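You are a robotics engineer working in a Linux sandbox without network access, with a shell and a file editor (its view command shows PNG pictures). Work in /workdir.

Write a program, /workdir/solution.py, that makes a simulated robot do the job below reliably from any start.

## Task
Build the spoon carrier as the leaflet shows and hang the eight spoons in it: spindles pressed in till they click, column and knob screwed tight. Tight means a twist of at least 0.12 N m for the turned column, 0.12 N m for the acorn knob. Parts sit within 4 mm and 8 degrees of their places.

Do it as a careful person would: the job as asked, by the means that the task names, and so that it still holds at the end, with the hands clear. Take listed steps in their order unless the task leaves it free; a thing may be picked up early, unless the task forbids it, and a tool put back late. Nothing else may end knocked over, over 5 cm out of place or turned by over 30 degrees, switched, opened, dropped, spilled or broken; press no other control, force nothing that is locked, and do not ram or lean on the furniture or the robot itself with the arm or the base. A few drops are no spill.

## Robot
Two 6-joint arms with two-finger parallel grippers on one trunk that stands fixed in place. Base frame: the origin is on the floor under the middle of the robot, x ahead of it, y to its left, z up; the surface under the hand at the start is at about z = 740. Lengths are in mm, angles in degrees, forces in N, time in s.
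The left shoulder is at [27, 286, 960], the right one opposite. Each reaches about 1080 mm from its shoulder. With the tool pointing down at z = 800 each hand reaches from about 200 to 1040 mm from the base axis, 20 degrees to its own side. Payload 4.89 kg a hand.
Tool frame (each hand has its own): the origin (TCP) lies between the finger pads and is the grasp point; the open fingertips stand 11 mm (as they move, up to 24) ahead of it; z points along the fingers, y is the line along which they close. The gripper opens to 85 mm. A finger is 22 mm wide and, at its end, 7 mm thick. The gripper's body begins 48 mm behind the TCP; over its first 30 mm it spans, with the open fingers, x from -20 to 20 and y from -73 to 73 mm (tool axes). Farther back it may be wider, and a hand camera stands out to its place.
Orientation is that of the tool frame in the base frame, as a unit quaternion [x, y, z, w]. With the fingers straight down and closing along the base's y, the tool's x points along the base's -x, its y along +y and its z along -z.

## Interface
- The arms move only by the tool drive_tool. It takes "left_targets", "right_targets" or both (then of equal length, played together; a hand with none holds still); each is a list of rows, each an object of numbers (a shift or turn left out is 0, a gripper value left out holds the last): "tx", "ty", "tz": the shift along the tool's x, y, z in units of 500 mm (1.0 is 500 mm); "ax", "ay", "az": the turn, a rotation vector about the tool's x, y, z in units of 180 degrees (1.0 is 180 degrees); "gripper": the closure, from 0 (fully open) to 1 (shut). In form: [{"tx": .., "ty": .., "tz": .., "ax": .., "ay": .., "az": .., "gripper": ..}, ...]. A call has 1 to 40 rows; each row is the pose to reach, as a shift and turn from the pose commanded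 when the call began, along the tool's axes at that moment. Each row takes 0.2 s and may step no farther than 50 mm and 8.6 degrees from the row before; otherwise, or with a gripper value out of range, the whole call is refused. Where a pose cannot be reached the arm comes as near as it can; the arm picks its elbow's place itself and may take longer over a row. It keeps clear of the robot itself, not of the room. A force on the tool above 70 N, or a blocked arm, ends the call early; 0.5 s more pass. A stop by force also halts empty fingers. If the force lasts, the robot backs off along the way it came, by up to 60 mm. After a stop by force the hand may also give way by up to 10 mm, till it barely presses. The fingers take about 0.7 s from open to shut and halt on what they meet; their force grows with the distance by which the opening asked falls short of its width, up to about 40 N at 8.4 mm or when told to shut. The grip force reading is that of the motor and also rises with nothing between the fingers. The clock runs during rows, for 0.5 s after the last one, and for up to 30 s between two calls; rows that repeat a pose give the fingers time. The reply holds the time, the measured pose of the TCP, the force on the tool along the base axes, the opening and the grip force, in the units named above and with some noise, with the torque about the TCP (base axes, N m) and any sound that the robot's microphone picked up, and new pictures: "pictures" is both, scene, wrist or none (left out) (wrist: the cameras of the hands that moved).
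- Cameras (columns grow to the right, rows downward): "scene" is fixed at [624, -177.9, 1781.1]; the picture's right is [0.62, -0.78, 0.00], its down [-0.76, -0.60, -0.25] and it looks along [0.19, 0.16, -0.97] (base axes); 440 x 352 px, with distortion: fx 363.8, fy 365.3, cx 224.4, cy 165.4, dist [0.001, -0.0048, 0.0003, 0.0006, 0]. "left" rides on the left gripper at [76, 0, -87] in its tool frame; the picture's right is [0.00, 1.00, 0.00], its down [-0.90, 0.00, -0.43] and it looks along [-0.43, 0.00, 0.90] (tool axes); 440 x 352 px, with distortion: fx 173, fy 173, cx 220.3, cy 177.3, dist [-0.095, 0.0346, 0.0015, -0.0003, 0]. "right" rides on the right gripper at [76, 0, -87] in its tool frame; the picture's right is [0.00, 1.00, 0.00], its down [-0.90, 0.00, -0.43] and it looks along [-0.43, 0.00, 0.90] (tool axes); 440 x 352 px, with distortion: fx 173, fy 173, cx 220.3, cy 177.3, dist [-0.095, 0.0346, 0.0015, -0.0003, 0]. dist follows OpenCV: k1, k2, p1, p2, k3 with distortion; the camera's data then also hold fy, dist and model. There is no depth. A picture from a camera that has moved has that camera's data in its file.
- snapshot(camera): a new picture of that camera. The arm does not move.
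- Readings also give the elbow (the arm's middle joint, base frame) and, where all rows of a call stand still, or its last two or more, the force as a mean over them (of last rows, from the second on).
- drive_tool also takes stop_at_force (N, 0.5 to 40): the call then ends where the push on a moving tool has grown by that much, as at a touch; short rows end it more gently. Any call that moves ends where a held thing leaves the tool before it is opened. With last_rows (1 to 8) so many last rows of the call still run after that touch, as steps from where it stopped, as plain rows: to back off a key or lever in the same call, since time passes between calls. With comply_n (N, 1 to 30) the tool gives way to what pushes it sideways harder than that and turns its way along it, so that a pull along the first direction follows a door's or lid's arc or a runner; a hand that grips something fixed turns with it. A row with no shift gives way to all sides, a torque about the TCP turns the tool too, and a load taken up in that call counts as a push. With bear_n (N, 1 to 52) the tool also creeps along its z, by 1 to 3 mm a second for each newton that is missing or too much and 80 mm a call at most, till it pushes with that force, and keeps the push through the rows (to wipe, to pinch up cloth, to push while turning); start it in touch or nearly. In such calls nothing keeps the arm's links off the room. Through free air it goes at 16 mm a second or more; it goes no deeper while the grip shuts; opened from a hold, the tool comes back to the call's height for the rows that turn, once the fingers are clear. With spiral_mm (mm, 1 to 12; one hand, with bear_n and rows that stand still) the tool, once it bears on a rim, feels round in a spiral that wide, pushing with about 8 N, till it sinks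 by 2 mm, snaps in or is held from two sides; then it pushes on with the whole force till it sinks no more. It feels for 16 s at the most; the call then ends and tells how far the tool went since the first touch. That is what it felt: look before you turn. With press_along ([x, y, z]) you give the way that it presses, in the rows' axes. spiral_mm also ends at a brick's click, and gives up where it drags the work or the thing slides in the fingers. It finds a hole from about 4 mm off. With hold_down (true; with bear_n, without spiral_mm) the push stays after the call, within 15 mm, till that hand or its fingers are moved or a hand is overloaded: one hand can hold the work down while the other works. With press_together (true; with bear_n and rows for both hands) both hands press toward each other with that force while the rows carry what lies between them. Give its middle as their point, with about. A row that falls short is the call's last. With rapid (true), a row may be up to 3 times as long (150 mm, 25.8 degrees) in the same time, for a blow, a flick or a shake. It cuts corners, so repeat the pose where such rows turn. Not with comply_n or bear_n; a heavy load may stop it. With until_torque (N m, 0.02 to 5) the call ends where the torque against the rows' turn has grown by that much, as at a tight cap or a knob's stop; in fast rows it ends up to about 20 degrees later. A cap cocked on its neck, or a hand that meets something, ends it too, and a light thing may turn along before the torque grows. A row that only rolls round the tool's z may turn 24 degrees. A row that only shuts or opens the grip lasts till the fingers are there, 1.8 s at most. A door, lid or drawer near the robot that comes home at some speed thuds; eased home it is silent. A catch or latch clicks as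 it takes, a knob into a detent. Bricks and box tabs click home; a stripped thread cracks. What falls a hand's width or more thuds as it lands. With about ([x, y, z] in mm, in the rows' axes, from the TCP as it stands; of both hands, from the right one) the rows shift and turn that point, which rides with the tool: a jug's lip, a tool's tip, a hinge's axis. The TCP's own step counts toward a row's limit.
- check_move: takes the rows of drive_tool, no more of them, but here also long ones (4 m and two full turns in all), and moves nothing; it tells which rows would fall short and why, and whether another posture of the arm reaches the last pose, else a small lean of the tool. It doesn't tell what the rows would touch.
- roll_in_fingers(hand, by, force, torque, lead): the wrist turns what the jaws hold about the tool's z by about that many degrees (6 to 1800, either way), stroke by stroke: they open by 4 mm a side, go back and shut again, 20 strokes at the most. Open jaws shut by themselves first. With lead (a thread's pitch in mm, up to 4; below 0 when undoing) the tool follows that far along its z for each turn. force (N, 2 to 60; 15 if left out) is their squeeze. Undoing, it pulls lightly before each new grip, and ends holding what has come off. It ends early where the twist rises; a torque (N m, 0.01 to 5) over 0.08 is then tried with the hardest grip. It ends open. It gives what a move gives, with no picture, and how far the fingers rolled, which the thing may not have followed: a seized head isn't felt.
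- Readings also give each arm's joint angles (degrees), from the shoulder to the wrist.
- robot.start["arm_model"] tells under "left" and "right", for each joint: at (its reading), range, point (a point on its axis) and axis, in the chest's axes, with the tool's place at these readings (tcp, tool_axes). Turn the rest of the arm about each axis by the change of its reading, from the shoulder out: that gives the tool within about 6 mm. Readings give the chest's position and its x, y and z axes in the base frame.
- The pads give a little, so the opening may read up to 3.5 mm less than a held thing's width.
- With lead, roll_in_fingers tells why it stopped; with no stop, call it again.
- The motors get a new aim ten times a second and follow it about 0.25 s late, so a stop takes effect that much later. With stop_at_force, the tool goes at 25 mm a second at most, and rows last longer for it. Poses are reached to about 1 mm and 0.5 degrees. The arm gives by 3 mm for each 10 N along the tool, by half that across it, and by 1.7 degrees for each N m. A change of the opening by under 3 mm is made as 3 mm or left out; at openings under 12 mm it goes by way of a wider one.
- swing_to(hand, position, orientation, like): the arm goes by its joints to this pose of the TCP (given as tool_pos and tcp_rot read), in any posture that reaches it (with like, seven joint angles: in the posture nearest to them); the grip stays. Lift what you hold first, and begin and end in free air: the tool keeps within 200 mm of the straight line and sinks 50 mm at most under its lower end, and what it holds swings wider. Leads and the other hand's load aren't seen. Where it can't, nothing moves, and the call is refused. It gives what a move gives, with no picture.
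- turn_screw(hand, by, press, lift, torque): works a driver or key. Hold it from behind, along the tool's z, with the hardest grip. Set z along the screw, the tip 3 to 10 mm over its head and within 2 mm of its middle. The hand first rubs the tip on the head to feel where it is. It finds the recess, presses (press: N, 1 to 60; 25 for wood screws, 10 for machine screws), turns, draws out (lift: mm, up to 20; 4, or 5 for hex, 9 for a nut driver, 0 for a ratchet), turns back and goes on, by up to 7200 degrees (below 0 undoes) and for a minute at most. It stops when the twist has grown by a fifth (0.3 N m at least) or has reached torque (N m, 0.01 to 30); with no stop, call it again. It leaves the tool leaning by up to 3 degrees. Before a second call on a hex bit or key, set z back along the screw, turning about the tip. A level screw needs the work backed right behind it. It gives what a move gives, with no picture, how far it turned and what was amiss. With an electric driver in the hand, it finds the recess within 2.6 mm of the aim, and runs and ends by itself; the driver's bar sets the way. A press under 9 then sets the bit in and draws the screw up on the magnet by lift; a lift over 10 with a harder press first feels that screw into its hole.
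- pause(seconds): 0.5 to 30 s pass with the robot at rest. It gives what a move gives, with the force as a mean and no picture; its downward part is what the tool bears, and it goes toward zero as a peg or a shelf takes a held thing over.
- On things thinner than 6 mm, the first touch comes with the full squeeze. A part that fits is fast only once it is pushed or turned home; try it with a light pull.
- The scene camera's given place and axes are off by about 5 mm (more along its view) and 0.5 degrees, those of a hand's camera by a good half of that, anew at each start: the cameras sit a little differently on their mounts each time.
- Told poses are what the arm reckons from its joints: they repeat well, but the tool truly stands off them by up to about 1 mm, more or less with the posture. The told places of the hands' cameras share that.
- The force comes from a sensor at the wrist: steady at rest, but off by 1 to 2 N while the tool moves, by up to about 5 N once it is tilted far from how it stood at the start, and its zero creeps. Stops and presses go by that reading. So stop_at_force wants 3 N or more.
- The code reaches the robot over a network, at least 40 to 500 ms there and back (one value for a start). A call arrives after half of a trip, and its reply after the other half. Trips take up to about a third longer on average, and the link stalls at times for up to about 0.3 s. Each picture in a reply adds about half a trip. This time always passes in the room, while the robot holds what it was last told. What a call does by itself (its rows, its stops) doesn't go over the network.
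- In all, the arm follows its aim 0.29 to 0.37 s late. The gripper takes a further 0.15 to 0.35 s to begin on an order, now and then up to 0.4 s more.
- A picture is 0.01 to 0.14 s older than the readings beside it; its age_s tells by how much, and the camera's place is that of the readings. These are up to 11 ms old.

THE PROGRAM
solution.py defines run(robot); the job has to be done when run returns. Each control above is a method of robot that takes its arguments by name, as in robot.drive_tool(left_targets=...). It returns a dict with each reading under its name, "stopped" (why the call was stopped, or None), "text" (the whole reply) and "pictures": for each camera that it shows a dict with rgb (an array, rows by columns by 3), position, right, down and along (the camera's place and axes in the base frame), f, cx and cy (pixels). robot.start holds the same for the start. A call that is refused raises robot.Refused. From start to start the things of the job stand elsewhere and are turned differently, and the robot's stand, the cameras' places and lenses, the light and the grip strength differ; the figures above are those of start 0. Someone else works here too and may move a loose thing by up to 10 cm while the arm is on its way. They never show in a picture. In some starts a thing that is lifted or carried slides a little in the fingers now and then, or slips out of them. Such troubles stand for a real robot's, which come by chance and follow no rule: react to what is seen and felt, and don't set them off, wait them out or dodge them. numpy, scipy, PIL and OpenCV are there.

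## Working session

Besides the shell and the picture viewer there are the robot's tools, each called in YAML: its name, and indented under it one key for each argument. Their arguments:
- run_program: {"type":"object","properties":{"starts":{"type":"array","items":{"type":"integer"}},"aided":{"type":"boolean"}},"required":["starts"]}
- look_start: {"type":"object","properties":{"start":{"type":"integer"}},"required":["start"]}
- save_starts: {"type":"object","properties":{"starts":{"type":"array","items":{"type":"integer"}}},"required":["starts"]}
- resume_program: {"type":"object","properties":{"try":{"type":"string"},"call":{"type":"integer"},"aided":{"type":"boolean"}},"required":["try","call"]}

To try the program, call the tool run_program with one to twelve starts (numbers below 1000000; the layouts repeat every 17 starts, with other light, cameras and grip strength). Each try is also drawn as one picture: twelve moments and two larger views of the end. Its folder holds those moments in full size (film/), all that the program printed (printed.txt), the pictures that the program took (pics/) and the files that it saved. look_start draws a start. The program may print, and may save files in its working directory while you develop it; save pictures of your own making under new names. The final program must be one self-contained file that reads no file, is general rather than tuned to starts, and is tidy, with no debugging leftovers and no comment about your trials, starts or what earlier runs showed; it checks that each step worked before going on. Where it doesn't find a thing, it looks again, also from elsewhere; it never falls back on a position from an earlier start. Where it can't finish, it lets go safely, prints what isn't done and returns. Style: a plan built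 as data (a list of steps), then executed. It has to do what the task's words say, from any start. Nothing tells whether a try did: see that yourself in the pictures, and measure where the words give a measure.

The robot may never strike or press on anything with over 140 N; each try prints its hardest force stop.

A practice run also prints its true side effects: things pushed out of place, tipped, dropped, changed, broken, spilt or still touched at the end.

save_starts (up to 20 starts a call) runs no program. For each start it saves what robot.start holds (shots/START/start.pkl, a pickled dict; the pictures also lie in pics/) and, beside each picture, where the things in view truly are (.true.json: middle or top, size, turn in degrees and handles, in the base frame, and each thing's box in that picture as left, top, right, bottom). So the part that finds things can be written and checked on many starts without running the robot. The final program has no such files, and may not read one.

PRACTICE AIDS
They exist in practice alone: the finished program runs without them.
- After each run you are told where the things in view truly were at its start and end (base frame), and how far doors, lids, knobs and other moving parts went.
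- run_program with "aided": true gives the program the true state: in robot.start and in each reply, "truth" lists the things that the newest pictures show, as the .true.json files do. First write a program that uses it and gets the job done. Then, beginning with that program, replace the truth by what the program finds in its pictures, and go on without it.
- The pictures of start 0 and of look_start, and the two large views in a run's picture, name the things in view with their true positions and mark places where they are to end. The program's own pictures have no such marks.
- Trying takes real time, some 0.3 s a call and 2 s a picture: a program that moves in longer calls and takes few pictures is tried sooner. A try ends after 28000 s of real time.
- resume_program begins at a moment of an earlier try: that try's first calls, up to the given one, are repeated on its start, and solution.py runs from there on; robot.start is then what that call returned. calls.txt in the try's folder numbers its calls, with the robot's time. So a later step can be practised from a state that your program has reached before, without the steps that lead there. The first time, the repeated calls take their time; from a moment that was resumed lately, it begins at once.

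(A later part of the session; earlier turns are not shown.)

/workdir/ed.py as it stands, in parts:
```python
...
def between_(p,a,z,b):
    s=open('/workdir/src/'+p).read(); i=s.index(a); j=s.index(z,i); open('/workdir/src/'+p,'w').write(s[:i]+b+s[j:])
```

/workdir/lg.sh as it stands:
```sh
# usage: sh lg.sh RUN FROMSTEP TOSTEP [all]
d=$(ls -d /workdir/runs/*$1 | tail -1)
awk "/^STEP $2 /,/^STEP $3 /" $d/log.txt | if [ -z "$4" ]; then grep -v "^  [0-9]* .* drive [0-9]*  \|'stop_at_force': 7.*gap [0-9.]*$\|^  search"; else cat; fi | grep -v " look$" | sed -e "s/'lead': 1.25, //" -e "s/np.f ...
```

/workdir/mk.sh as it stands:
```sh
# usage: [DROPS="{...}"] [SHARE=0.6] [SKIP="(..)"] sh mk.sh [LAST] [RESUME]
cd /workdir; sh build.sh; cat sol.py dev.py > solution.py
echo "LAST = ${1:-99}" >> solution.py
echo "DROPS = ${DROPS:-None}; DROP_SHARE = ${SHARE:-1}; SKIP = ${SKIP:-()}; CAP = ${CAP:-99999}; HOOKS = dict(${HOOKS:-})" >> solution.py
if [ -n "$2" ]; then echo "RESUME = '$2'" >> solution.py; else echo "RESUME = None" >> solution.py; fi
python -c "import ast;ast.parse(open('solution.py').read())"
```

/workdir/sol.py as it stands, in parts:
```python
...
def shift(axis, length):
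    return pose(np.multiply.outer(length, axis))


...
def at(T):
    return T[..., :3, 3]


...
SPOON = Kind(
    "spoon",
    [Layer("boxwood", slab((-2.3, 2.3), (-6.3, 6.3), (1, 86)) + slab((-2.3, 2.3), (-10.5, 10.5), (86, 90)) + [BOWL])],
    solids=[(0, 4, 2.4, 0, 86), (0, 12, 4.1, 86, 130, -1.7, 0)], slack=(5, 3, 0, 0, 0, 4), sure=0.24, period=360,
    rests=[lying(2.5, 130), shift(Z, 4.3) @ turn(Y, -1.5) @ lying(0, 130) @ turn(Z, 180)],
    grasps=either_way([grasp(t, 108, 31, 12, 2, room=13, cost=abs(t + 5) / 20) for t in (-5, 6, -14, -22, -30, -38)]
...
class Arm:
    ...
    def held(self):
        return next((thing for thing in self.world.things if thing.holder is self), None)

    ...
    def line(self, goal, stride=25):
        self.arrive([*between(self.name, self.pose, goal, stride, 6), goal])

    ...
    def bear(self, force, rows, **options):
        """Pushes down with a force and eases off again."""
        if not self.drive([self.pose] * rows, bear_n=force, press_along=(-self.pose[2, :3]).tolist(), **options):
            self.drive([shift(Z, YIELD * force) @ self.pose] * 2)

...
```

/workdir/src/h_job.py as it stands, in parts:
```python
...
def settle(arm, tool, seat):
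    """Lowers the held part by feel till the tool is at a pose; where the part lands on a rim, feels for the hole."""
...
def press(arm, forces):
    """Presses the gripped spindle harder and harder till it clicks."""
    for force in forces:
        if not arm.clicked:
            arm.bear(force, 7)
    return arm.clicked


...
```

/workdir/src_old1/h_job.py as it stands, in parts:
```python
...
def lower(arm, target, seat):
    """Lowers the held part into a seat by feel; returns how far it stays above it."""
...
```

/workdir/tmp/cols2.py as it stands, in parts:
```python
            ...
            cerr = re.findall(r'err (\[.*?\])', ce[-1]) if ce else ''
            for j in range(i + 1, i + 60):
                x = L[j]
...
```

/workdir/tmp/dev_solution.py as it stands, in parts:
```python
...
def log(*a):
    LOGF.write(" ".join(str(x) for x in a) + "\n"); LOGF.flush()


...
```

```bash
cd /workdir; sed -i 's/for j in range(i + 1, i + 60):/for j in range(i + 1, min(i + 60, len(L))):/' tmp/cols2.py; python tmp/cols2.py | sed 's/  */ /g; s/\[ /[/g' | cut -c1-200 | tail -20; sh lg.sh 060_start5109 3 4 all | sed -n 14,45p
```

```text
045 5012 left 4 ferr [-1.2 0.8 0. ] cerr [-0.8 1. 2.6] dt 19 d [3.8 1.9 -12.1] F [-0.3 -1.2 -2.7] footmoved [3.7 0.3 0. ] 
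049 112 left 4 ferr [0.4 0.6 0. ] cerr [0.6 -0.2 1.2] dt 19 d [2.9 -0.9 -12.5] F [2.9 -0.5 2.6] footmoved [0.3 -0.4 0. ] 
049 149 left 4 ferr [0.8 0.7 0. ] cerr [0.1 1.7 -0.4] dt 19 d [2.3 -0.3 -12.6] F [0.6 1.8 1.5] footmoved [-1.4 1.2 0. ] 
049 150 left 4 ferr [1.3 1.4 0. ] cerr [1.2 0.9 0.7] dt 6 d [-3.3 1.4 -11.1] F [5.4 -4.4 -0.7] footmoved [-0.5 0. 0. ] S
049 151 left 4 ferr [1. 0.4 0. ] cerr [1. 0.8 -0.1] dt 3 d [-0.5 0.3 -10.4] F [1. 2. -0.4] footmoved [0.1 0.3 0. ] S
049 153 left 5 ferr [-0.3 1.5 0. ] cerr [-0.2 0.5 0.5] dt 17 d [-10.8 1. -11.3] F [-0.3 0.9 -1.7] footmoved [-9.7 3.3 0. ] 
050 151 left 4 ferr [1.3 0.6 0. ] cerr [1. 0.8 0.5] dt 5 d [-2.4 0.3 -11.1] F [1.3 1.8 0. ] footmoved [-0.4 -0.2 0. ] S
050 159 right 6 ferr [-0.9 0.7 0. ] cerr [-1.9 1.3 -0.1] dt 3 d [-0.1 -0.7 -9.3] F [1.2 -0.1 0.4] footmoved [-0.6 0.2 0. ] S
050 160 left 4 ferr [-0.2 1. 0. ] cerr [0.5 0.9 -0.1] dt 8 d [-5.7 3.6 -9.7] F [-0.4 -4.3 -0.4] footmoved [-6.5 3.7 0. ] S
050 161 left 6 ferr [-0.8 0. 0. ] cerr [-0.9 0.6 2. ] dt 3 d [2. 1.3 -10.9] F [-1.5 -1. 5.7] footmoved [0.3 0.6 0. ] S
050 162 right 4 ferr [0.9 0.5 0. ] cerr [-0.1 0.5 0.7] dt 4 d [-0.9 -0.6 -11.2] F [2.1 0.1 2.5] footmoved [-0.2 0.4 0. ] S
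050 163 left 4 ferr [-0.2 0.4 0. ] cerr [-0.4 0.2 0.8] dt 6 d [-3.1 0.6 -9.6] F [0.8 0.5 -0.4] footmoved [-3. 1.2 0. ] S
050 164 right 4 ferr [1.3 -0.5 0. ] cerr [1.3 -0.1 1.3] dt 19 d [-6.3 2.6 -13.1] F [0.7 -1.1 -6. ] footmoved [-5.9 2.2 0. ] 
050 166 left 4 ferr [0.6 0.5 0. ] cerr [0.2 -0. -0.5] dt 5 d [-1.8 1. -11.3] F [0.3 -1.1 -0.6] footmoved [-0.1 0.6 0. ] S
050 167 left 4 ferr [-0.2 1.3 0. ] cerr [-0.2 1.2 2. ] dt 5 d [-2.6 -0.1 -11. ] F [-1.2 0.2 3.7] footmoved [0.2 -0.3 0. ] S
050 168 left 4 ferr [-0. 0.4 0. ] cerr [0.6 1.5 1.1] dt 19 d [-1.5 -1.9 -11.9] F [-0.8 -1.6 -2.6] footmoved [-4.9 -0.2 0. ] 
060 5103 left 4 ferr [-0.1 1.1 0. ] cerr [-0.9 0.7 -0.1] dt 8 d [-1.5 0.1 -10.4] F [0.6 -1. -2.3] footmoved [-0.4 -0.9 0. ] S
060 5109 right 6 ferr [-0.9 2.2 0. ] cerr [-1. 1.3 -0. ] dt 18 d [3.9 -4.9 -12.6] F [1.7 -2.4 -0.9] footmoved [4.3 -5.6 0. ] 
060 5112 left 4 ferr [-0.5 -0.2 0. ] cerr [0.2 0.9 0.3] dt 6 d [-2.6 2.3 -9.4] F [-0.4 0.3 -0.7] footmoved [-2.8 2.4 0. ] S
060 5114 left 4 ferr [0.1 1. 0. ] cerr [-0.2 0.6 1. ] dt 5 d [-2. 0.6 -11.3] F [0.1 -3.1 0.4] footmoved [0.1 -0.2 0. ] S
CONFIRM column [0.49] err [-1. 1.3 -0. ] tilt 90/90
 106 260s r drive 2 [ 854.6 -368.2 806. ] lean18 F [0.2 1.5 0. ] Tz0.07 gap 43.7
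 107 263s r drive 11 {sf7} [ 843.1 -369.8 767.9] lean18 F [0.3 1.7 0.5] Tz0.10 gap 43.7
 108 265s r drive 1 [ 843.2 -369.7 768.2] lean18 F [0.2 1.7 1.2] Tz0.10 gap 26.0
 109 266s r drive 4 [ 843. -369.1 808. ] lean18 F [-0.8 1.1 -0.8] Tz0.04 gap 26.0
 110 272s r drive 21 [684.9 -56.1 936.8] lean62 F [ 1.1 -2. -1.3] Tz0.16 gap 26.0
 111 274s r drive 5 [680.1 77.3 851.9] lean72 F [ 1. -2.6 -0.5] Tz0.17 gap 26.0
 112 275s r drive 2 [681.6 77.2 852. ] lean72 F [ 1.5 -2.6 -0.2] Tz0.24 gap 26.0
 113 276s r drive 2 [681.5 76.3 841. ] lean72 F [ 1.8 -2.3 -0.3] Tz0.30 gap 26.0
 114 278s r drive 12 {sf4} [681.5 75.7 828.3] lean72 F [ 1.7 -2.4 -0.9] Tz0.26 gap 26.0 STOP 8 : force
 115 296s r drive 2 {'bear_n': 8, 'press_along': [0.9508000675930379, -0.00019398002005782677, 0.3098050900757222], 'spiral_mm': 4} [685.4 70.8 815.7] lean72 F [-0.3 -4.3 5. ] Tz0.25 gap 26.
 TEXT ['=[3.9, -5.1, -3.4]']
 116 298s r drive 2 [685.4 70.8 815.7] lean72 F [-0.5 -4.6 1.1] Tz0.22 gap 26.0
 117 299s r drive 5 {sf4} [685.4 70.8 815.7] lean72 F [-0.2 -4.8 -1.2] Tz0.24 gap 26.0 STOP 4 : force
SETTLE True [ 4.1 -6.2 -4. ]
 118 300s r drive 1 [685.6 71.8 815.7] lean72 F [ 1.9 -2.5 -0.3] Tz0.29 gap 43.2
 119 302s r drive 4 [678.9 29.9 828.8] lean72 F [ 1.1 -1.8 -0.9] Tz0.19 gap 43.2
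 120 307s r drive 20 [683.6 90.1 975.3] lean0 F [-0.4 0.5 0.5] Tz0.02 gap 34.3
CONFIRM foot [0.51] moved [ 4.3 -5.6 0. ] 0.0deg err [0.4 1.5 0. ] tilt 0/0
 122 308s r drive 2 [687.8 84.8 969.1] lean0 F [-1. 0.5 0.7] Tz0.01 gap 34.3
 123 311s r drive 11 {sf7} [687.6 84.7 930.3] lean0 F [-0.9 0. 0.3] Tz0.02 gap 34.3
 124 312s r drive 1 [688.1 84.3 930.4] lean0 F [ 1.1 -2.1 0.2] Tz0.02 gap 14.0
 125 363s r roll_ {'by': 720.0, 'torque': 0.14, 'force': 25} [686.3 83.3 927. ] lean1 F [-0.8 0.6 -0.1] Tz0.01 gap 21.6 rolled 720.0
 126 415s r roll_ {'by': 720.0, 'torque': 0.14, 'force': 25} [685.6 83.5 924.4] lean1 F [-0.3 0.9 0.7] Tz0.00 gap 21.3 rolled 720.0
 127 428s r roll_ {'by': 180.0, 'torque': 0.14, 'force': 25} [685.5 83.5 924.4] lean1 F [-0.8 0.5 0.2] Tz0.01 gap 21.3 STOP the twist at the wrist rose to the torque asked for rolled 1.0
 128 429s r drive 1 [685.5 83.5 924.4] lean1 F [-0.9 1. 0.6] Tz0.02 gap 34.3
 129 431s r drive 4 [686. 82.8 969.7] lean1 F [-0.2 0. -0.3] Tz0.00 gap 34.3
 130 436s r drive 21 [664.1 114.1 977.6] lean47 F [ 0.2 -1. 1.3] Tz0.04 gap 34.3
 131 439s r drive 9 [657.8 122.7 834.1] lean62 F [ 0.5 -0.9 1.7] Tz0.01 gap 34.3
 132 440s r drive 1 [657.9 122.6 834.1] lean62 F [ 0.7 -0.7 2. ] Tz-0.02 gap 46.3
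CONFIRM foot [(0.5)] moved [-2.1 0.4 0. ] 0.0deg err [-0.6 0.9 0. ] tilt 0/0
 134 442s r drive 2 [659.9 119.5 831.5] lean62 F [ 0.6 -0.8 1.7] Tz-0.01 gap 46.3
```

```bash
cd /workdir; cat > tmp/spir.py <<'E'
import glob, re, sys, numpy as np, collections
np.set_printoptions(precision=1, suppress=True)
def P(x): return np.array(re.findall(r'\[([-\d\. ]+)\] lean', x)[0].split(), float)
def T(x): return int(re.match(r'\s+\d+ (\d+)s', x).group(1))
first = sys.argv[1]; show = sys.argv[2:]
C = collections.defaultdict(collections.Counter)
for f in sorted(glob.glob('runs/*/log.txt')):
    if f.split('/')[1] < first: continue
    L = open(f).read().split('\n'); kind = None
    for j, x in enumerate(L):
        if x.startswith('PICK'):
            kind = re.match(r'PICK (.*?) (left|right)', x).group(1) + '>' + x.split('] ')[-1]; C[kind]['picks'] += 1
        if 'spiral_mm' in x and 'lean' in x:
            k = j - 1
            while 'lean' not in L[k]: k -= 1
            d = P(x) - P(L[k]); dt = T(x) - T(L[k])
            m = re.findall(r'=\[(.*?)\]', L[j + 1]); since = np.array(m[0].split(','), float) if m else None
            pre = None if since is None else d[2] - since[2]
            cls = ('early' if pre is not None and pre < -3 else 'found' if d[2] < -5 else 'none') + ('_long' if dt > 12 else '')
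            C[kind][cls] += 1
            if any(s in kind for s in show): print(f.split('/')[1], kind, cls, 'dt', dt, 'd', d, 'since', since, re.sub(r'.*STOP.*?: ', '', x)[:40] if 'STOP' in x else '')
for k, c in sorted(C.items()): print(k, dict(c))
E
python tmp/spir.py 040 'column>foot' 'knob>foot' | sed 's/  */ /g' | cut -c1-170
```

```text
040_start5012 column>foot early_long dt 13 d [ -9.4 3.2 -12.6] since [-8.8 3.4 -3. ] the held thing left the tool; the comman
040_start5012 knob>foot found dt 5 d [-2.6 1.9 -7.1] since [-2.4 1.9 -7.2] it sank and bears again, or is held from
040_start5031 column>foot early dt 6 d [-2.8 -0.3 -9.1] since [-2.3 0.4 -0.2] it sank and bears again, or is held from
040_start5061 column>foot early_long dt 19 d [ 1.8 2.3 -12.7] since [ 2.2 1.9 -3.8] 
040_start5061 knob>foot found dt 3 d [-1.2 0.3 -5.8] since [-1.1 0.4 -5.5] it sank and bears again, or is held from
040_start5091 knob>foot found dt 6 d [ 1.5 3.1 -7.8] since [ 1.7 3.1 -7.6] it sank and bears again, or is held from
040_start5096 column>foot early_long dt 19 d [ 2.2 2.6 -13.1] since [ 3. 2.5 -2.9] 
041_start119 column>foot found dt 6 d [ 0. 1.6 -11.1] since [ 0. 1.7 -11.1] it sank and bears again, or is held from
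041_start119 knob>foot early_long dt 17 d [-0.6 -0.5 -7.6] since [ 0. -0.4 -1.7] 
041_start120 knob>foot early_long dt 17 d [-1.8 -1. -6.5] since [-2.3 -0.4 -1.8] 
041_start122 column>foot early_long dt 18 d [ 4.8 4.5 -12.6] since [ 5. 4.5 -3.7] 
041_start122 knob>foot early_long dt 18 d [ 0.8 0.8 -6.6] since [ 1. 0.6 -2.9] 
041_start123 column>foot early dt 6 d [-0.5 0.4 -9.5] since [-0.5 0.2 -0.3] it sank and bears again, or is held from
041_start126 knob>foot found dt 4 d [-1.8 1.2 -6.6] since [-1.5 0.6 -5.8] it sank and bears again, or is held from
041_start127 knob>foot early_long dt 18 d [ 3.1 -0.7 -6.3] since [ 3.1 -0.2 -1.9] 
041_start129 column>foot early dt 9 d [ 1.1 -0.1 -10.5] since [ 0.5 0.5 -0.9] it sank and bears again, or is held from
041_start130 column>foot early dt 10 d [ -1.2 4.6 -11.6] since [-1.9 4.4 -2.4] the arm was blocked (forearm on somethin
041_start130 knob>foot early_long dt 18 d [ 0.1 0.3 -7.9] since [-0.4 0.6 -2.9] 
043_start132 column>foot early_long dt 18 d [ -4.5 -5.6 -10.8] since [-4.7 -5.5 -1.9] 
043_start132 knob>foot found_long dt 18 d [-0.7 -0.8 -7.3] since [-0.6 -0.7 -6.2] 
043_start143 knob>foot found dt 6 d [-1.2 2.6 -7.4] since [-1.3 2.6 -7. ] it sank and bears again, or is held from
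043_start144 column>foot early_long dt 14 d [ 0.9 9.7 -10.1] since [ 1. 9.2 -1. ] 
045_start145 column>foot found dt 6 d [ -0.8 2.6 -10.9] since [ -0.7 2.8 -10.9] it sank and bears again, or is held from
045_start5012 column>foot early_long dt 19 d [ 3.8 1.9 -12.1] since [ 4.6 2. -2.6] 
049_start112 column>foot early_long dt 19 d [ 2.9 -0.9 -12.5] since [ 3.8 -0.5 -3.9] 
049_start112 knob>foot found dt 4 d [-0.3 0.1 -7.2] since [-0.4 0.1 -7.3] it sank and bears again, or is held from
049_start112 knob>foot none_long dt 17 d [0.7 0.2 0.2] since [0.5 0.2 0.1] 
049_start112 knob>foot found dt 6 d [ 1.4 1.4 -5.9] since [ 1.3 1.5 -5.8] it sank and bears again, or is held from
049_start112 knob>foot none_long dt 18 d [-0.4 -0.1 -0.1] since [-0.5 -0.1 -0.1] 
049_start112 knob>foot found dt 8 d [-2.1 3.6 -6.5] since [-2.4 3.4 -6.6] it sank and bears again, or is held from
049_start112 knob>foot none_long dt 18 d [ 0. -0.1 -0.1] since [-0.1 0. 0. ] 
049_start112 knob>foot found dt 4 d [ 1.9 -0.9 -6.6] since [ 2. -0.9 -6.6] it sank and bears again, or is held from
049_start112 knob>foot none_long dt 18 d [-0.2 -0.1 -0.1] since [-0.2 -0.1 -0.1] 
049_start147 knob>foot early_long dt 18 d [-1.9 1.3 -9.2] since [-1.5 0.7 -3.6] 
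049_start148 knob>foot early_long dt 18 d [ 0.2 -0.3 -7. ] since [ 0.2 -0.2 -2.2] 
049_start149 column>foot early_long dt 19 d [ 2.3 -0.3 -12.6] since [ 1.9 -0.8 -2.5] 
049_start150 column>foot found dt 6 d [ -3.3 1.4 -11.1] since [ -2.9 0.9 -11.2] it sank and bears again, or is held from
049_start150 knob>foot found dt 6 d [-0.4 3.5 -6.9] since [-0.5 3.5 -6.7] it sank and bears again, or is held from
049_start151 column>foot found dt 3 d [ -0.5 0.3 -10.4] since [ 0.2 0.9 -9.4] it sank and bears again, or is held from
049_start151 knob>foot found_long dt 17 d [-0.2 -0.8 -5.9] since [-0.2 -0.8 -5.5] 
049_start152 knob>foot early_long dt 17 d [-0.2 0.4 -6.1] since [-0.1 0. -0.9] 
049_start153 column>foot early_long dt 17 d [-10.8 1. -11.3] since [-10.5 1.5 -2.8] 
049_start153 knob>foot none dt 2 d [-0.1 -1. -4.9] since [-0.1 -0.9 -5. ] it sank and bears again, or is held from
049_start154 knob>foot found dt 3 d [ 0. -0.9 -5.2] since [-0.3 -0.8 -5.1] it sank and bears again, or is held from
049_start155 knob>foot found dt 5 d [-0.4 2.1 -6.3] since [-0.3 2.2 -6.7] it sank and bears again, or is held from
049_start156 knob>foot early_long dt 18 d [-1.6 0.3 -7.5] since [-1.8 0. -2.7] 
050_start151 column>foot found dt 5 d [ -2.4 0.3 -11.1] since [ -2.1 -0.2 -11.1] it sank and bears again, or is held from
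050_start158 knob>foot early_long dt 18 d [-0.6 -0.4 -5.4] since [-0.2 0.1 -0.3] 
050_start159 column>foot found dt 3 d [-0.1 -0.7 -9.3] since [ 0. -0.4 -8.9] it sank and bears again, or is held from
050_start159 knob>foot found dt 4 d [ 0.4 -1.3 -5.3] since [ 0.8 -1.2 -5.4] it sank and bears again, or is held from
050_start160 column>foot early dt 8 d [-5.7 3.6 -9.7] since [-5.7 3.3 -0.5] it sank and bears again, or is held from
050_start161 column>foot found dt 3 d [ 2. 1.3 -10.9] since [ 1. 0.9 -9.6] it sank and bears again, or is held from
050_start162 column>foot found dt 4 d [ -0.9 -0.6 -11.2] since [ -0.8 -0.6 -11.1] it sank and bears again, or is held from
050_start162 knob>foot found dt 12 d [-2. 2.2 -6. ] since [-1.8 2.3 -5.8] it sank and bears again, or is held from
050_start163 column>foot early dt 6 d [-3.1 0.6 -9.6] since [-2.3 0.9 -0.4] it sank and bears again, or is held from
050_start163 knob>foot early_long dt 17 d [ 1.2 -0.6 -12. ] since [ 1. 0. -6.8] it sank and bears again, or is held from
050_start164 column>foot early_long dt 19 d [ -6.3 2.6 -13.1] since [-6.2 2.6 -3.5] 
050_start166 column>foot found dt 5 d [ -1.8 1. -11.3] since [ -1.5 0.7 -11.1] it sank and bears again, or is held from
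050_start166 knob>foot early_long dt 18 d [-5.5 0.1 -5.8] since [-6.2 0.5 -1. ] 
050_start167 column>foot found dt 5 d [ -2.6 -0.1 -11. ] since [ -2.2 -0.6 -10.9] it sank and bears again, or is held from
050_start167 knob>foot early_long dt 18 d [-0.2 0.2 -8.1] since [-0.6 -0.4 -3. ] 
050_start168 column>foot early_long dt 19 d [ -1.5 -1.9 -11.9] since [-1.3 -1.4 -2.8] 
050_start168 knob>foot found_long dt 18 d [-0.1 -0.7 -6.5] since [ 0. -0.7 -6.3] 
054_start161 knob>foot found dt 3 d [-0.8 1. -5.3] since [-0.8 0.9 -5.2] it sank and bears again, or is held from
060_start5103 column>foot early dt 8 d [ -1.5 0.1 -10.4] since [-0.8 -0.6 -0.4] it sank and bears again, or is held from
060_start5103 knob>foot found dt 5 d [-1.4 2.2 -6.9] since [-1.3 2.2 -6.7] it sank and bears again, or is held from
060_start5104 knob>foot early_long dt 18 d [-1. 0.3 -6.3] since [ 0.1 0.1 -1. ] 
060_start5109 column>foot early_long dt 18 d [ 3.9 -4.9 -12.6] since [ 3.9 -5.1 -3.4] 
060_start5112 column>foot early dt 6 d [-2.6 2.3 -9.4] since [-2.7 2.3 -0.3] it sank and bears again, or is held from
060_start5112 knob>foot early_long dt 18 d [ 0.3 -1.1 -5.9] since [-0.1 -0.4 -0.9] 
060_start5114 column>foot found dt 5 d [ -2. 0.6 -11.3] since [ -1.8 0.3 -11.2] it sank and bears again, or is held from
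column>None {'picks': 31}
column>foot {'picks': 62, 'early_long': 13, 'early': 8, 'found': 11}
foot>None {'picks': 67}
knob>None {'picks': 94}
knob>foot {'picks': 53, 'found': 16, 'early_long': 15, 'found_long': 3, 'none_long': 4, 'none': 1}
slotted wheel>foot {'picks': 70, 'early_long': 20}
small wheel>None {'picks': 28}
small wheel>slotted wheel {'picks': 57, 'early': 5, 'early_long': 18, 'found': 6, 'none_long': 4}
spindle>None {'picks': 60}
spindle>slotted wheel {'picks': 419, 'early_long': 80, 'early': 26, 'found': 9, 'found_long': 2}
spindle>spindle block {'picks': 4, 'early_long': 1}
spoon>slotted wheel {'picks': 323}
spoon>spoon rack {'picks': 3}
```

```bash
cd /workdir; cp -r src src_old9; cat ed.py; cat > tmp/e.py <<'E'
import sys; sys.path.insert(0, '/workdir')
from ed import *
between_('h_job.py', 'def settle(arm, tool, seat):', 'def press(arm, forces):', '''def settle(arm, tool, seat):
    """Lowers the held part by feel till the tool is at a pose; where one rim stops it twice, feels for the hole."""
    def above():
        return at(arm.pose)[2] - at(tool)[2]

    arm.line(shift(Z, seat.depth + 11) @ tool, 18)
    rim = np.inf
    for _ in range(8):
        touched = arm.lower(max(above(), 0) + 7)
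        if not touched or above() < seat.play or arm.held.kind is SPOON:
            return (touched or seat.sink > 0) and above() < seat.play
        stuck, rim = above() > rim - 3, above()
        if stuck:
            arm.bear(8, 2, spiral_mm=4)
            if above() > rim - 3:
                break
    return False


''')
E
python tmp/e.py; diff src_old9/h_job.py src/h_job.py
```

```text
def sub(p,a,b):
    s=open('/workdir/src/'+p).read(); assert s.count(a)==1,(p,s.count(a),a); open('/workdir/src/'+p,'w').write(s.replace(a,b))
def between_(p,a,z,b):
    s=open('/workdir/src/'+p).read(); i=s.index(a); j=s.index(z,i); open('/workdir/src/'+p,'w').write(s[:i]+b+s[j:])
172c172
<     """Lowers the held part by feel till the tool is at a pose; where the part lands on a rim, feels for the hole."""
---
>     """Lowers the held part by feel till the tool is at a pose; where one rim stops it twice, feels for the hole."""
177,183c177,186
<     for _ in range(4):
<         touched, rim = arm.lower(max(above(), 0) + 7), above()
<         if not touched or rim < seat.play or arm.held.kind is SPOON:
<             return (touched or seat.sink > 0) and rim < seat.play
<         arm.bear(8, 2, spiral_mm=4)
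<         if above() > rim - 3:
<             break
---
>     rim = np.inf
>     for _ in range(8):
>         touched = arm.lower(max(above(), 0) + 7)
>         if not touched or above() < seat.play or arm.held.kind is SPOON:
>             return (touched or seat.sink > 0) and above() < seat.play
>         stuck, rim = above() > rim - 3, above()
>         if stuck:
>             arm.bear(8, 2, spiral_mm=4)
>             if above() > rim - 3:
>                 break
```

```bash
cd /workdir; export OMP_NUM_THREADS=1; sh mk.sh; python sigcheck.py | grep -v " top$"; awk 'length>120' sol.py; timeout 500 python fake.py 5 | tail -2 | cut -c1-120; tail -4 solution.py
```

```text
5 OK [692.  16.] 2153s 74pics cpu37 sma>:l0/0/0 foo>:l5/0/0 kno>:l8/0/0 col:l5/3/0 slo:l0/0/0 spi:l0/0/0 spi:l0/0/0 spi:
            log("TESTFAIL", e)
LAST = 99
DROPS = None; DROP_SHARE = 1; SKIP = (); CAP = 99999; HOOKS = dict()
RESUME = None
```

run_program:
  starts: [5115,5116,5117,5118,5119,5120,5121,5122]
  aided: true

```text
start 5115: the program ran to its end; ended at 1351 s after 478 calls; force stops 0; side effects: none; picture: runs/062_start5115/film.png
truly, at the start (base frame, mm): round foot middle [904.0, 106.0, 766.0], turned 3.0 degrees; slotted wheel middle [708.0, 500.0, 751.0], turned -173.0 degrees; small wheel middle [700.0, 116.0, 751.0], turned -159.0 degrees; boxwood spoon middle [880.0, -47.0, 829.0], turned -107.0 degrees; boxwood spoon middle [864.0, -101.0, 829.0], turned -107.0 degrees; boxwood spoon middle [848.0, -154.0, 829.0], turned -107.0 degrees; boxwood spoon middle [831.0, -208.0, 829.0], turned -107.0 degrees; boxwood spoon middle [934.0, -63.0, 829.0], turned -107.0 degrees; boxwood spoon middle [917.0, -117.0, 829.0], turned -107.0 degrees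; boxwood spoon middle [901.0, -171.0, 829.0], turned -107.0 degrees; boxwood spoon middle [885.0, -224.0, 829.0], turned -107.0 degrees; turned column middle [706.0, 381.0, 756.0], turned -158.0 degrees; acorn knob middle [797.0, -336.0, 753.0], turned -58.0 degrees; turned spindle middle [868.0, 398.0, 781.0], turned -103.0 degrees; turned spindle middle [859.0, 361.0, 781.0], turned -103.0 degrees; turned spindle middle [851.0, 324.0, 781.0], turned -103.0 degrees
truly, at the end (base frame, mm): round foot middle [690.0, -19.0, 766.0], turned 81.0 degrees; slotted wheel middle [690.0, -18.0, 865.0], turned -46.0 degrees; small wheel middle [689.0, -18.0, 927.0], turned -1.0 degrees; boxwood spoon middle [621.0, -16.0, 843.0], turned -91.0 degrees; boxwood spoon middle [641.0, -67.0, 843.0], turned -46.0 degrees; boxwood spoon middle [689.0, -88.0, 843.0], turned -2.0 degrees; boxwood spoon middle [690.0, 51.0, 843.0], turned 179.0 degrees; boxwood spoon middle [737.0, -69.0, 843.0], turned 44.0 degrees; boxwood spoon middle [759.0, -20.0, 843.0], turned 89.0 degrees; boxwood spoon middle [741.0, 29.0, 843.0], turned 134.0 degrees; boxwood spoon middle [641.0, 31.0, 843.0], turned -136.0 degrees; turned column middle [690.0, -19.0, 865.0], turned -99.0 degrees; acorn knob middle [690.0, -19.0, 958.0], turned -92.0 degrees; turned spindle middle [728.0, -4.0, 890.0], turned -152.0 degrees; turned spindle middle [705.0, -57.0, 890.0], turned -62.0 degrees; turned spindle middle [673.0, -56.0, 890.0], turned -118.0 degrees
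DONE 1350.5

start 5116: the program ran to its end; ended at 1539 s after 545 calls; force stops 0; side effects: none; picture: runs/062_start5116/film.png
truly, at the start (base frame, mm): round foot middle [715.0, -196.0, 766.0], turned -84.0 degrees; slotted wheel middle [706.0, 359.0, 751.0], turned -103.0 degrees; small wheel middle [680.0, 125.0, 751.0], turned 21.0 degrees; boxwood spoon middle [828.0, -233.0, 829.0], turned -90.0 degrees; boxwood spoon middle [828.0, -289.0, 829.0], turned -90.0 degrees; boxwood spoon middle [828.0, -345.0, 829.0], turned -90.0 degrees; boxwood spoon middle [828.0, -401.0, 829.0], turned -90.0 degrees; boxwood spoon middle [884.0, -233.0, 829.0], turned -90.0 degrees; boxwood spoon middle [884.0, -289.0, 829.0], turned -90.0 degrees; boxwood spoon middle [884.0, -345.0, 829.0], turned -90.0 degrees; boxwood spoon middle [884.0, -401.0, 829.0], turned -90.0 degrees; turned column middle [855.0, 353.0, 771.0], turned 129.0 degrees; acorn knob middle [871.0, -120.0, 753.0], turned -69.0 degrees; turned spindle middle [888.0, 301.0, 781.0], turned -81.0 degrees; turned spindle middle [894.0, 264.0, 781.0], turned -81.0 degrees; turned spindle middle [900.0, 226.0, 781.0], turned -81.0 degrees
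truly, at the end (base frame, mm): round foot middle [694.0, -16.0, 766.0], turned 6.0 degrees; slotted wheel middle [695.0, -16.0, 865.0], turned 41.0 degrees; small wheel middle [694.0, -16.0, 927.0], turned 86.0 degrees; boxwood spoon middle [642.0, -61.0, 844.0], turned -49.0 degrees; boxwood spoon middle [748.0, 31.0, 843.0], turned 131.0 degrees; boxwood spoon middle [766.0, -21.0, 843.0], turned 86.0 degrees; boxwood spoon middle [741.0, -68.0, 844.0], turned 41.0 degrees; boxwood spoon middle [701.0, 55.0, 843.0], turned 176.0 degrees; boxwood spoon middle [649.0, 38.0, 844.0], turned -139.0 degrees; boxwood spoon middle [689.0, -87.0, 844.0], turned -4.0 degrees; boxwood spoon middle [624.0, -10.0, 844.0], turned -94.0 degrees; turned column middle [694.0, -16.0, 865.0], turned -114.0 degrees; acorn knob middle [694.0, -16.0, 958.0], turned -48.0 degrees; turned spindle middle [658.0, 3.0, 890.0], turned -63.0 degrees; turned spindle middle [731.0, -34.0, 890.0], turned 72.0 degrees; turned spindle middle [734.0, -3.0, 890.0], turned -63.0 degrees
DONE 1538.5

start 5117: the program ran to its end; ended at 1624 s after 560 calls; force stops 0; side effects: none; picture: runs/062_start5117/film.png
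truly, at the start (base frame, mm): round foot middle [889.0, -42.0, 766.0], turned -79.0 degrees; slotted wheel middle [749.0, 339.0, 751.0], turned -71.0 degrees; small wheel middle [715.0, 21.0, 751.0], turned -55.0 degrees; boxwood spoon middle [831.0, -181.0, 829.0], turned -101.0 degrees; boxwood spoon middle [820.0, -236.0, 829.0], turned -101.0 degrees; boxwood spoon middle [809.0, -291.0, 829.0], turned -101.0 degrees; boxwood spoon middle [798.0, -346.0, 829.0], turned -101.0 degrees; boxwood spoon middle [885.0, -192.0, 829.0], turned -101.0 degrees; boxwood spoon middle [875.0, -247.0, 829.0], turned -101.0 degrees; boxwood spoon middle [864.0, -302.0, 829.0], turned -101.0 degrees; boxwood spoon middle [853.0, -357.0, 829.0], turned -101.0 degrees; turned column middle [987.0, 207.0, 755.0], turned 155.0 degrees; acorn knob middle [976.0, -257.0, 753.0], turned -86.0 degrees; turned spindle middle [913.0, 300.0, 781.0], turned -98.0 degrees; turned spindle middle [907.0, 262.0, 781.0], turned -98.0 degrees; turned spindle middle [902.0, 224.0, 781.0], turned -98.0 degrees
truly, at the end (base frame, mm): round foot middle [690.0, -16.0, 766.0], turned 10.0 degrees; slotted wheel middle [691.0, -16.0, 865.0], turned 50.0 degrees; small wheel middle [691.0, -17.0, 927.0], turned -40.0 degrees; boxwood spoon middle [621.0, -23.0, 843.0], turned -86.0 degrees; boxwood spoon middle [696.0, -85.0, 843.0], turned 5.0 degrees; boxwood spoon middle [646.0, -71.0, 843.0], turned -40.0 degrees; boxwood spoon middle [637.0, 28.0, 843.0], turned -129.0 degrees; boxwood spoon middle [746.0, -61.0, 843.0], turned 50.0 degrees; boxwood spoon middle [762.0, -10.0, 843.0], turned 95.0 degrees; boxwood spoon middle [737.0, 37.0, 843.0], turned 138.0 degrees; boxwood spoon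 middle [685.0, 54.0, 843.0], turned -176.0 degrees; turned column middle [690.0, -16.0, 865.0], turned 139.0 degrees; acorn knob middle [690.0, -16.0, 958.0], turned -93.0 degrees; turned spindle middle [727.0, 3.0, 890.0], turned -146.0 degrees; turned spindle middle [652.0, -4.0, 890.0], turned -67.0 degrees; turned spindle middle [703.0, 23.0, 890.0], turned 6.0 degrees
DONE 1624.0

start 5118: the program ran to its end; ended at 1592 s after 608 calls; force stops 0; side effects: none; picture: runs/062_start5118/film.png
truly, at the start (base frame, mm): round foot middle [844.0, -57.0, 766.0], turned 92.0 degrees; slotted wheel middle [726.0, 386.0, 751.0], turned 88.0 degrees; small wheel middle [694.0, 228.0, 751.0], turned -87.0 degrees; boxwood spoon middle [771.0, -227.0, 829.0], turned -89.0 degrees; boxwood spoon middle [773.0, -283.0, 829.0], turned -89.0 degrees; boxwood spoon middle [774.0, -339.0, 829.0], turned -89.0 degrees; boxwood spoon middle [776.0, -395.0, 829.0], turned -89.0 degrees; boxwood spoon middle [827.0, -226.0, 829.0], turned -89.0 degrees; boxwood spoon middle [829.0, -282.0, 829.0], turned -89.0 degrees; boxwood spoon middle [830.0, -338.0, 829.0], turned -89.0 degrees; boxwood spoon middle [832.0, -394.0, 829.0], turned -89.0 degrees; turned column middle [925.0, 119.0, 755.0], turned -171.0 degrees; acorn knob middle [976.0, -137.0, 753.0], turned 142.0 degrees; turned spindle middle [914.0, 298.0, 781.0], turned -117.0 degrees; turned spindle middle [897.0, 264.0, 781.0], turned -117.0 degrees; turned spindle middle [879.0, 230.0, 781.0], turned -117.0 degrees
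truly, at the end (base frame, mm): round foot middle [695.0, -16.0, 766.0], turned -179.0 degrees; slotted wheel middle [695.0, -16.0, 865.0], turned -136.0 degrees; small wheel middle [695.0, -16.0, 927.0], turned -46.0 degrees; boxwood spoon middle [696.0, 53.0, 843.0], turned 180.0 degrees; boxwood spoon middle [646.0, 35.0, 843.0], turned -136.0 degrees; boxwood spoon middle [765.0, -18.0, 843.0], turned 89.0 degrees; boxwood spoon middle [745.0, -67.0, 843.0], turned 44.0 degrees; boxwood spoon middle [645.0, -66.0, 843.0], turned -46.0 degrees; boxwood spoon middle [745.0, 31.0, 843.0], turned 134.0 degrees; boxwood spoon middle [694.0, -87.0, 843.0], turned -1.0 degrees; boxwood spoon middle [624.0, -15.0, 843.0], turned -91.0 degrees; turned column middle [695.0, -16.0, 865.0], turned 134.0 degrees; acorn knob middle [695.0, -16.0, 958.0], turned -42.0 degrees; turned spindle middle [657.0, -32.0, 890.0], turned -17.0 degrees; turned spindle middle [679.0, -54.0, 890.0], turned 74.0 degrees; turned spindle middle [657.0, 0.0, 890.0], turned -105.0 degrees
DONE 1591.5

start 5119: the program ran to its end; ended at 1457 s after 567 calls; force stops 0; side effects: none; picture: runs/062_start5119/film.png
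truly, at the start (base frame, mm): round foot middle [712.0, -194.0, 766.0], turned -174.0 degrees; slotted wheel middle [718.0, 458.0, 751.0], turned -168.0 degrees; small wheel middle [860.0, 64.0, 751.0], turned -31.0 degrees; boxwood spoon middle [843.0, -113.0, 829.0], turned -71.0 degrees; boxwood spoon middle [861.0, -166.0, 829.0], turned -71.0 degrees; boxwood spoon middle [879.0, -219.0, 829.0], turned -71.0 degrees; boxwood spoon middle [897.0, -272.0, 829.0], turned -71.0 degrees; boxwood spoon middle [896.0, -95.0, 829.0], turned -71.0 degrees; boxwood spoon middle [914.0, -148.0, 829.0], turned -71.0 degrees; boxwood spoon middle [932.0, -201.0, 829.0], turned -71.0 degrees; boxwood spoon middle [950.0, -254.0, 829.0], turned -71.0 degrees; turned column middle [643.0, 275.0, 755.0], turned 71.0 degrees; acorn knob middle [737.0, 163.0, 753.0], turned 75.0 degrees; turned spindle middle [862.0, 377.0, 781.0], turned -93.0 degrees; turned spindle middle [860.0, 339.0, 781.0], turned -93.0 degrees; turned spindle middle [858.0, 301.0, 781.0], turned -93.0 degrees
truly, at the end (base frame, mm): round foot middle [689.0, 32.0, 766.0], turned -74.0 degrees; slotted wheel middle [689.0, 32.0, 865.0], turned 177.0 degrees; small wheel middle [688.0, 33.0, 927.0], turned 42.0 degrees; boxwood spoon middle [641.0, 85.0, 844.0], turned -138.0 degrees; boxwood spoon middle [693.0, 103.0, 844.0], turned 177.0 degrees; boxwood spoon middle [685.0, -39.0, 844.0], turned -3.0 degrees; boxwood spoon middle [636.0, -15.0, 844.0], turned -49.0 degrees; boxwood spoon middle [742.0, 79.0, 844.0], turned 133.0 degrees; boxwood spoon middle [618.0, 35.0, 844.0], turned -93.0 degrees; boxwood spoon middle [760.0, 30.0, 844.0], turned 87.0 degrees; boxwood spoon middle [736.0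, -21.0, 844.0], turned 42.0 degrees; turned column middle [689.0, 32.0, 865.0], turned 138.0 degrees; acorn knob middle [689.0, 32.0, 958.0], turned -99.0 degrees; turned spindle middle [727.0, 46.0, 890.0], turned -151.0 degrees; turned spindle middle [650.0, 18.0, 890.0], turned -20.0 degrees; turned spindle middle [703.0, -7.0, 890.0], turned -63.0 degrees
DONE 1457.1

start 5120: the program ran to its end; ended at 1873 s after 803 calls; force stops 0; side effects: none; picture: runs/062_start5120/film.png
truly, at the start (base frame, mm): round foot middle [899.0, -79.0, 766.0], turned -172.0 degrees; slotted wheel middle [720.0, 287.0, 751.0], turned 171.0 degrees; small wheel middle [704.0, 13.0, 751.0], turned -11.0 degrees; boxwood spoon middle [907.0, -222.0, 829.0], turned -101.0 degrees; boxwood spoon middle [896.0, -277.0, 829.0], turned -101.0 degrees; boxwood spoon middle [885.0, -332.0, 829.0], turned -101.0 degrees; boxwood spoon middle [874.0, -387.0, 829.0], turned -101.0 degrees; boxwood spoon middle [962.0, -233.0, 829.0], turned -101.0 degrees; boxwood spoon middle [951.0, -288.0, 829.0], turned -101.0 degrees; boxwood spoon middle [940.0, -343.0, 829.0], turned -101.0 degrees; boxwood spoon middle [928.0, -398.0, 829.0], turned -101.0 degrees; turned column middle [1019.0, 22.0, 755.0], turned -76.0 degrees; acorn knob middle [706.0, -172.0, 753.0], turned -148.0 degrees; turned spindle middle [859.0, 233.0, 781.0], turned -92.0 degrees; turned spindle middle [858.0, 195.0, 781.0], turned -92.0 degrees; turned spindle middle [856.0, 157.0, 781.0], turned -92.0 degrees
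truly, at the end (base frame, mm): round foot middle [702.0, -7.0, 766.0], turned -65.0 degrees; slotted wheel middle [702.0, -7.0, 865.0], turned -53.0 degrees; small wheel middle [702.0, -7.0, 927.0], turned 82.0 degrees; boxwood spoon middle [632.0, 3.0, 844.0], turned -97.0 degrees; boxwood spoon middle [692.0, -76.0, 844.0], turned -8.0 degrees; boxwood spoon middle [646.0, -51.0, 844.0], turned -52.0 degrees; boxwood spoon middle [712.0, 62.0, 844.0], turned 174.0 degrees; boxwood spoon middle [744.0, -65.0, 844.0], turned 37.0 degrees; boxwood spoon middle [772.0, -17.0, 844.0], turned 83.0 degrees; boxwood spoon middle [759.0, 35.0, 844.0], turned 127.0 degrees; boxwood spoon middle [660.0, 49.0, 844.0], turned -143.0 degrees; turned column middle [702.0, -7.0, 865.0], turned -144.0 degrees; acorn knob middle [702.0, -7.0, 958.0], turned -172.0 degrees; turned spindle middle [723.0, 28.0, 890.0], turned 8.0 degrees; turned spindle middle [692.0, 32.0, 890.0], turned 71.0 degrees; turned spindle middle [742.0, 3.0, 890.0], turned -68.0 degrees
DONE 1872.5

start 5121: the program ran to its end; ended at 1539 s after 528 calls; force stops 0; side effects: none; picture: runs/062_start5121/film.png
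truly, at the start (base frame, mm): round foot middle [697.0, -8.0, 766.0], turned -163.0 degrees; slotted wheel middle [724.0, 386.0, 751.0], turned -108.0 degrees; small wheel middle [674.0, 215.0, 751.0], turned -1.0 degrees; boxwood spoon middle [881.0, 4.0, 829.0], turned -102.0 degrees; boxwood spoon middle [869.0, -51.0, 829.0], turned -102.0 degrees; boxwood spoon middle [857.0, -106.0, 829.0], turned -102.0 degrees; boxwood spoon middle [845.0, -160.0, 829.0], turned -102.0 degrees; boxwood spoon middle [936.0, -8.0, 829.0], turned -102.0 degrees; boxwood spoon middle [924.0, -63.0, 829.0], turned -102.0 degrees; boxwood spoon middle [912.0, -118.0, 829.0], turned -102.0 degrees; boxwood spoon middle [899.0, -172.0, 829.0], turned -102.0 degrees; turned column middle [775.0, 176.0, 755.0], turned 37.0 degrees; acorn knob middle [748.0, -257.0, 753.0], turned 16.0 degrees; turned spindle middle [919.0, 351.0, 781.0], turned -97.0 degrees; turned spindle middle [914.0, 313.0, 781.0], turned -97.0 degrees; turned spindle middle [909.0, 276.0, 781.0], turned -97.0 degrees
truly, at the end (base frame, mm): round foot middle [694.0, -8.0, 766.0], turned -79.0 degrees; slotted wheel middle [693.0, -8.0, 865.0], turned -15.0 degrees; small wheel middle [693.0, -8.0, 927.0], turned 75.0 degrees; boxwood spoon middle [728.0, -70.0, 844.0], turned 30.0 degrees; boxwood spoon middle [632.0, -43.0, 844.0], turned -58.0 degrees; boxwood spoon middle [675.0, -77.0, 844.0], turned -14.0 degrees; boxwood spoon middle [711.0, 60.0, 843.0], turned 166.0 degrees; boxwood spoon middle [760.0, -27.0, 844.0], turned 76.0 degrees; boxwood spoon middle [625.0, 11.0, 844.0], turned -104.0 degrees; boxwood spoon middle [755.0, 27.0, 843.0], turned 121.0 degrees; boxwood spoon middle [659.0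, 53.0, 843.0], turned -149.0 degrees; turned column middle [694.0, -8.0, 865.0], turned -123.0 degrees; acorn knob middle [694.0, -8.0, 958.0], turned 76.0 degrees; turned spindle middle [688.0, 32.0, 890.0], turned 29.0 degrees; turned spindle middle [726.0, -33.0, 890.0], turned -30.0 degrees; turned spindle middle [661.0, 17.0, 890.0], turned -90.0 degrees
DONE 1538.7

start 5122: the program ran to its end; ended at 1525 s after 498 calls; force stops 0; side effects: none; picture: runs/062_start5122/film.png
truly, at the start (base frame, mm): round foot middle [927.0, -17.0, 766.0], turned -26.0 degrees; slotted wheel middle [745.0, 382.0, 751.0], turned -99.0 degrees; small wheel middle [763.0, 3.0, 751.0], turned -169.0 degrees; boxwood spoon middle [742.0, -187.0, 829.0], turned -63.0 degrees; boxwood spoon middle [767.0, -237.0, 829.0], turned -63.0 degrees; boxwood spoon middle [792.0, -287.0, 829.0], turned -63.0 degrees; boxwood spoon middle [817.0, -337.0, 829.0], turned -63.0 degrees; boxwood spoon middle [792.0, -162.0, 829.0], turned -63.0 degrees; boxwood spoon middle [817.0, -212.0, 829.0], turned -63.0 degrees; boxwood spoon middle [842.0, -262.0, 829.0], turned -63.0 degrees; boxwood spoon middle [867.0, -312.0, 829.0], turned -63.0 degrees; turned column middle [912.0, 408.0, 755.0], turned 81.0 degrees; acorn knob middle [724.0, 228.0, 753.0], turned 84.0 degrees; turned spindle middle [873.0, 275.0, 781.0], turned -99.0 degrees; turned spindle middle [867.0, 238.0, 781.0], turned -99.0 degrees; turned spindle middle [861.0, 200.0, 781.0], turned -99.0 degrees
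truly, at the end (base frame, mm): round foot middle [691.0, 18.0, 766.0], turned 75.0 degrees; slotted wheel middle [692.0, 18.0, 865.0], turned -90.0 degrees; small wheel middle [691.0, 18.0, 927.0], turned -45.0 degrees; boxwood spoon middle [692.0, 89.0, 843.0], turned 180.0 degrees; boxwood spoon middle [621.0, 19.0, 843.0], turned -91.0 degrees; boxwood spoon middle [763.0, 18.0, 843.0], turned 90.0 degrees; boxwood spoon middle [742.0, -32.0, 843.0], turned 45.0 degrees; boxwood spoon middle [643.0, 69.0, 843.0], turned -135.0 degrees; boxwood spoon middle [742.0, 67.0, 843.0], turned 134.0 degrees; boxwood spoon middle [691.0, -53.0, 843.0], turned -1.0 degrees; boxwood spoon middle [641.0, -32.0, 843.0], turned -46.0 degrees; turned column middle [691.0, 18.0, 865.0], turned -150.0 degrees; acorn knob middle [691.0, 18.0, 958.0], turned -104.0 degrees; turned spindle middle [707.0, -20.0, 890.0], turned -61.0 degrees; turned spindle middle [676.0, -20.0, 890.0], turned -106.0 degrees; turned spindle middle [654.0, 3.0, 890.0], turned -73.0 degrees
DONE 1524.3
```

```bash
cd /workdir; python tmp/spir.py 062 '>' | sed 's/  */ /g' | cut -c1-170; grep -H "^TROUBLE" runs/062*/log.txt | sed 's/runs.062_start//; s/.log.txt//' | cut -c1-150; for d in runs/062*; do echo $d $(grep -c "SETTLE False" $d/log.txt); done
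```

```text
062_start5115 column>foot early dt 7 d [-1.3 0.3 -9.2] since [-1.4 0.1 -0.6] it sank and bears again, or is held from
062_start5115 small wheel>slotted wheel early dt 4 d [ -1.7 -0.7 -18.7] since [-0.8 -0.6 -7.5] it sank and bears again, or is held from
062_start5116 small wheel>slotted wheel early dt 4 d [ -1.1 1.5 -19.6] since [ -0.5 0.6 -12.3] it sank and bears again, or is held from
062_start5117 column>foot found dt 6 d [ -0.3 2.4 -11.1] since [ -0.4 2.1 -10.9] it sank and bears again, or is held from
062_start5117 spindle>slotted wheel early_long dt 18 d [-1.5 -2.6 -9.2] since [-1.3 -2.7 -3.7] 
062_start5117 small wheel>slotted wheel early_long dt 21 d [ -0.1 0.4 -22.5] since [ 0.4 -0.4 -2.8] 
062_start5118 spindle>slotted wheel found dt 2 d [ 0.6 0.8 -5.3] since [ 0.6 0.7 -5. ] it sank and bears again, or is held from
062_start5118 knob>foot found_long dt 17 d [-0.8 -0.4 -6.1] since [-0.8 -0.3 -5.8] 
062_start5119 spindle>slotted wheel early_long dt 17 d [-1.3 1.7 -8.2] since [-1.4 1.9 -3.3] 
062_start5120 slotted wheel>foot early_long dt 25 d [ -1.6 -2. -52.5] since [-1.8 -2.2 -1.3] 
062_start5120 small wheel>slotted wheel found dt 5 d [ 0.2 1.8 -21. ] since [ 0.3 1.9 -20.5] it sank and bears again, or is held from
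062_start5120 knob>foot found dt 5 d [-0.3 1.2 -5.6] since [-0.1 1.3 -5.7] it sank and bears again, or is held from
062_start5121 knob>foot found dt 3 d [-0.3 1.8 -5.1] since [ 0.1 1.8 -5.4] it sank and bears again, or is held from
062_start5122 column>foot early_long dt 18 d [ -1.2 -1. -11.6] since [-1.5 -1. -2.6] 
062_start5122 small wheel>slotted wheel early dt 4 d [ -0.9 0.3 -20. ] since [ -0.4 -0.1 -12.7] it sank and bears again, or is held from
column>None {'picks': 2}
column>foot {'picks': 9, 'early': 1, 'found': 1, 'early_long': 1}
foot>None {'picks': 7}
knob>None {'picks': 11}
knob>foot {'picks': 8, 'found_long': 1, 'found': 2}
slotted wheel>foot {'picks': 8, 'early_long': 1}
small wheel>None {'picks': 4}
small wheel>slotted wheel {'picks': 8, 'early': 3, 'early_long': 1, 'found': 1}
spindle>slotted wheel {'picks': 66, 'early_long': 2, 'found': 1}
spindle>spindle block {'picks': 2}
spoon>slotted wheel {'picks': 67}
spoon>spoon rack {'picks': 1}
5117:TROUBLE the fingers didn't close properly on the small wheel < run attempt set_foot carry pick2 pick close_on
5118:TROUBLE the spindle slipped out of the fingers < mount carry place travel arrive drive call
5119:TROUBLE the column isn't where it was < run attempt screw_on mount carry pick2 pick
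5119:TROUBLE the spoon didn't go into its place < _run_code <module> run attempt mount carry place
5120:TROUBLE the spindle slipped out of the fingers < carry pick2 pick line arrive drive call
5120:TROUBLE the spoon didn't go into its place < _run_code <module> run attempt mount carry place
5120:TROUBLE the spoon didn't go into its place < _run_code <module> run attempt mount carry place
5121:TROUBLE the fingers slid down the spindle before it clicked < <module> run attempt press_in mount carry place
runs/062_start5115 0
runs/062_start5116 8
runs/062_start5117 2
runs/062_start5118 10
runs/062_start5119 8
runs/062_start5120 36
runs/062_start5121 0
runs/062_start5122 0
```

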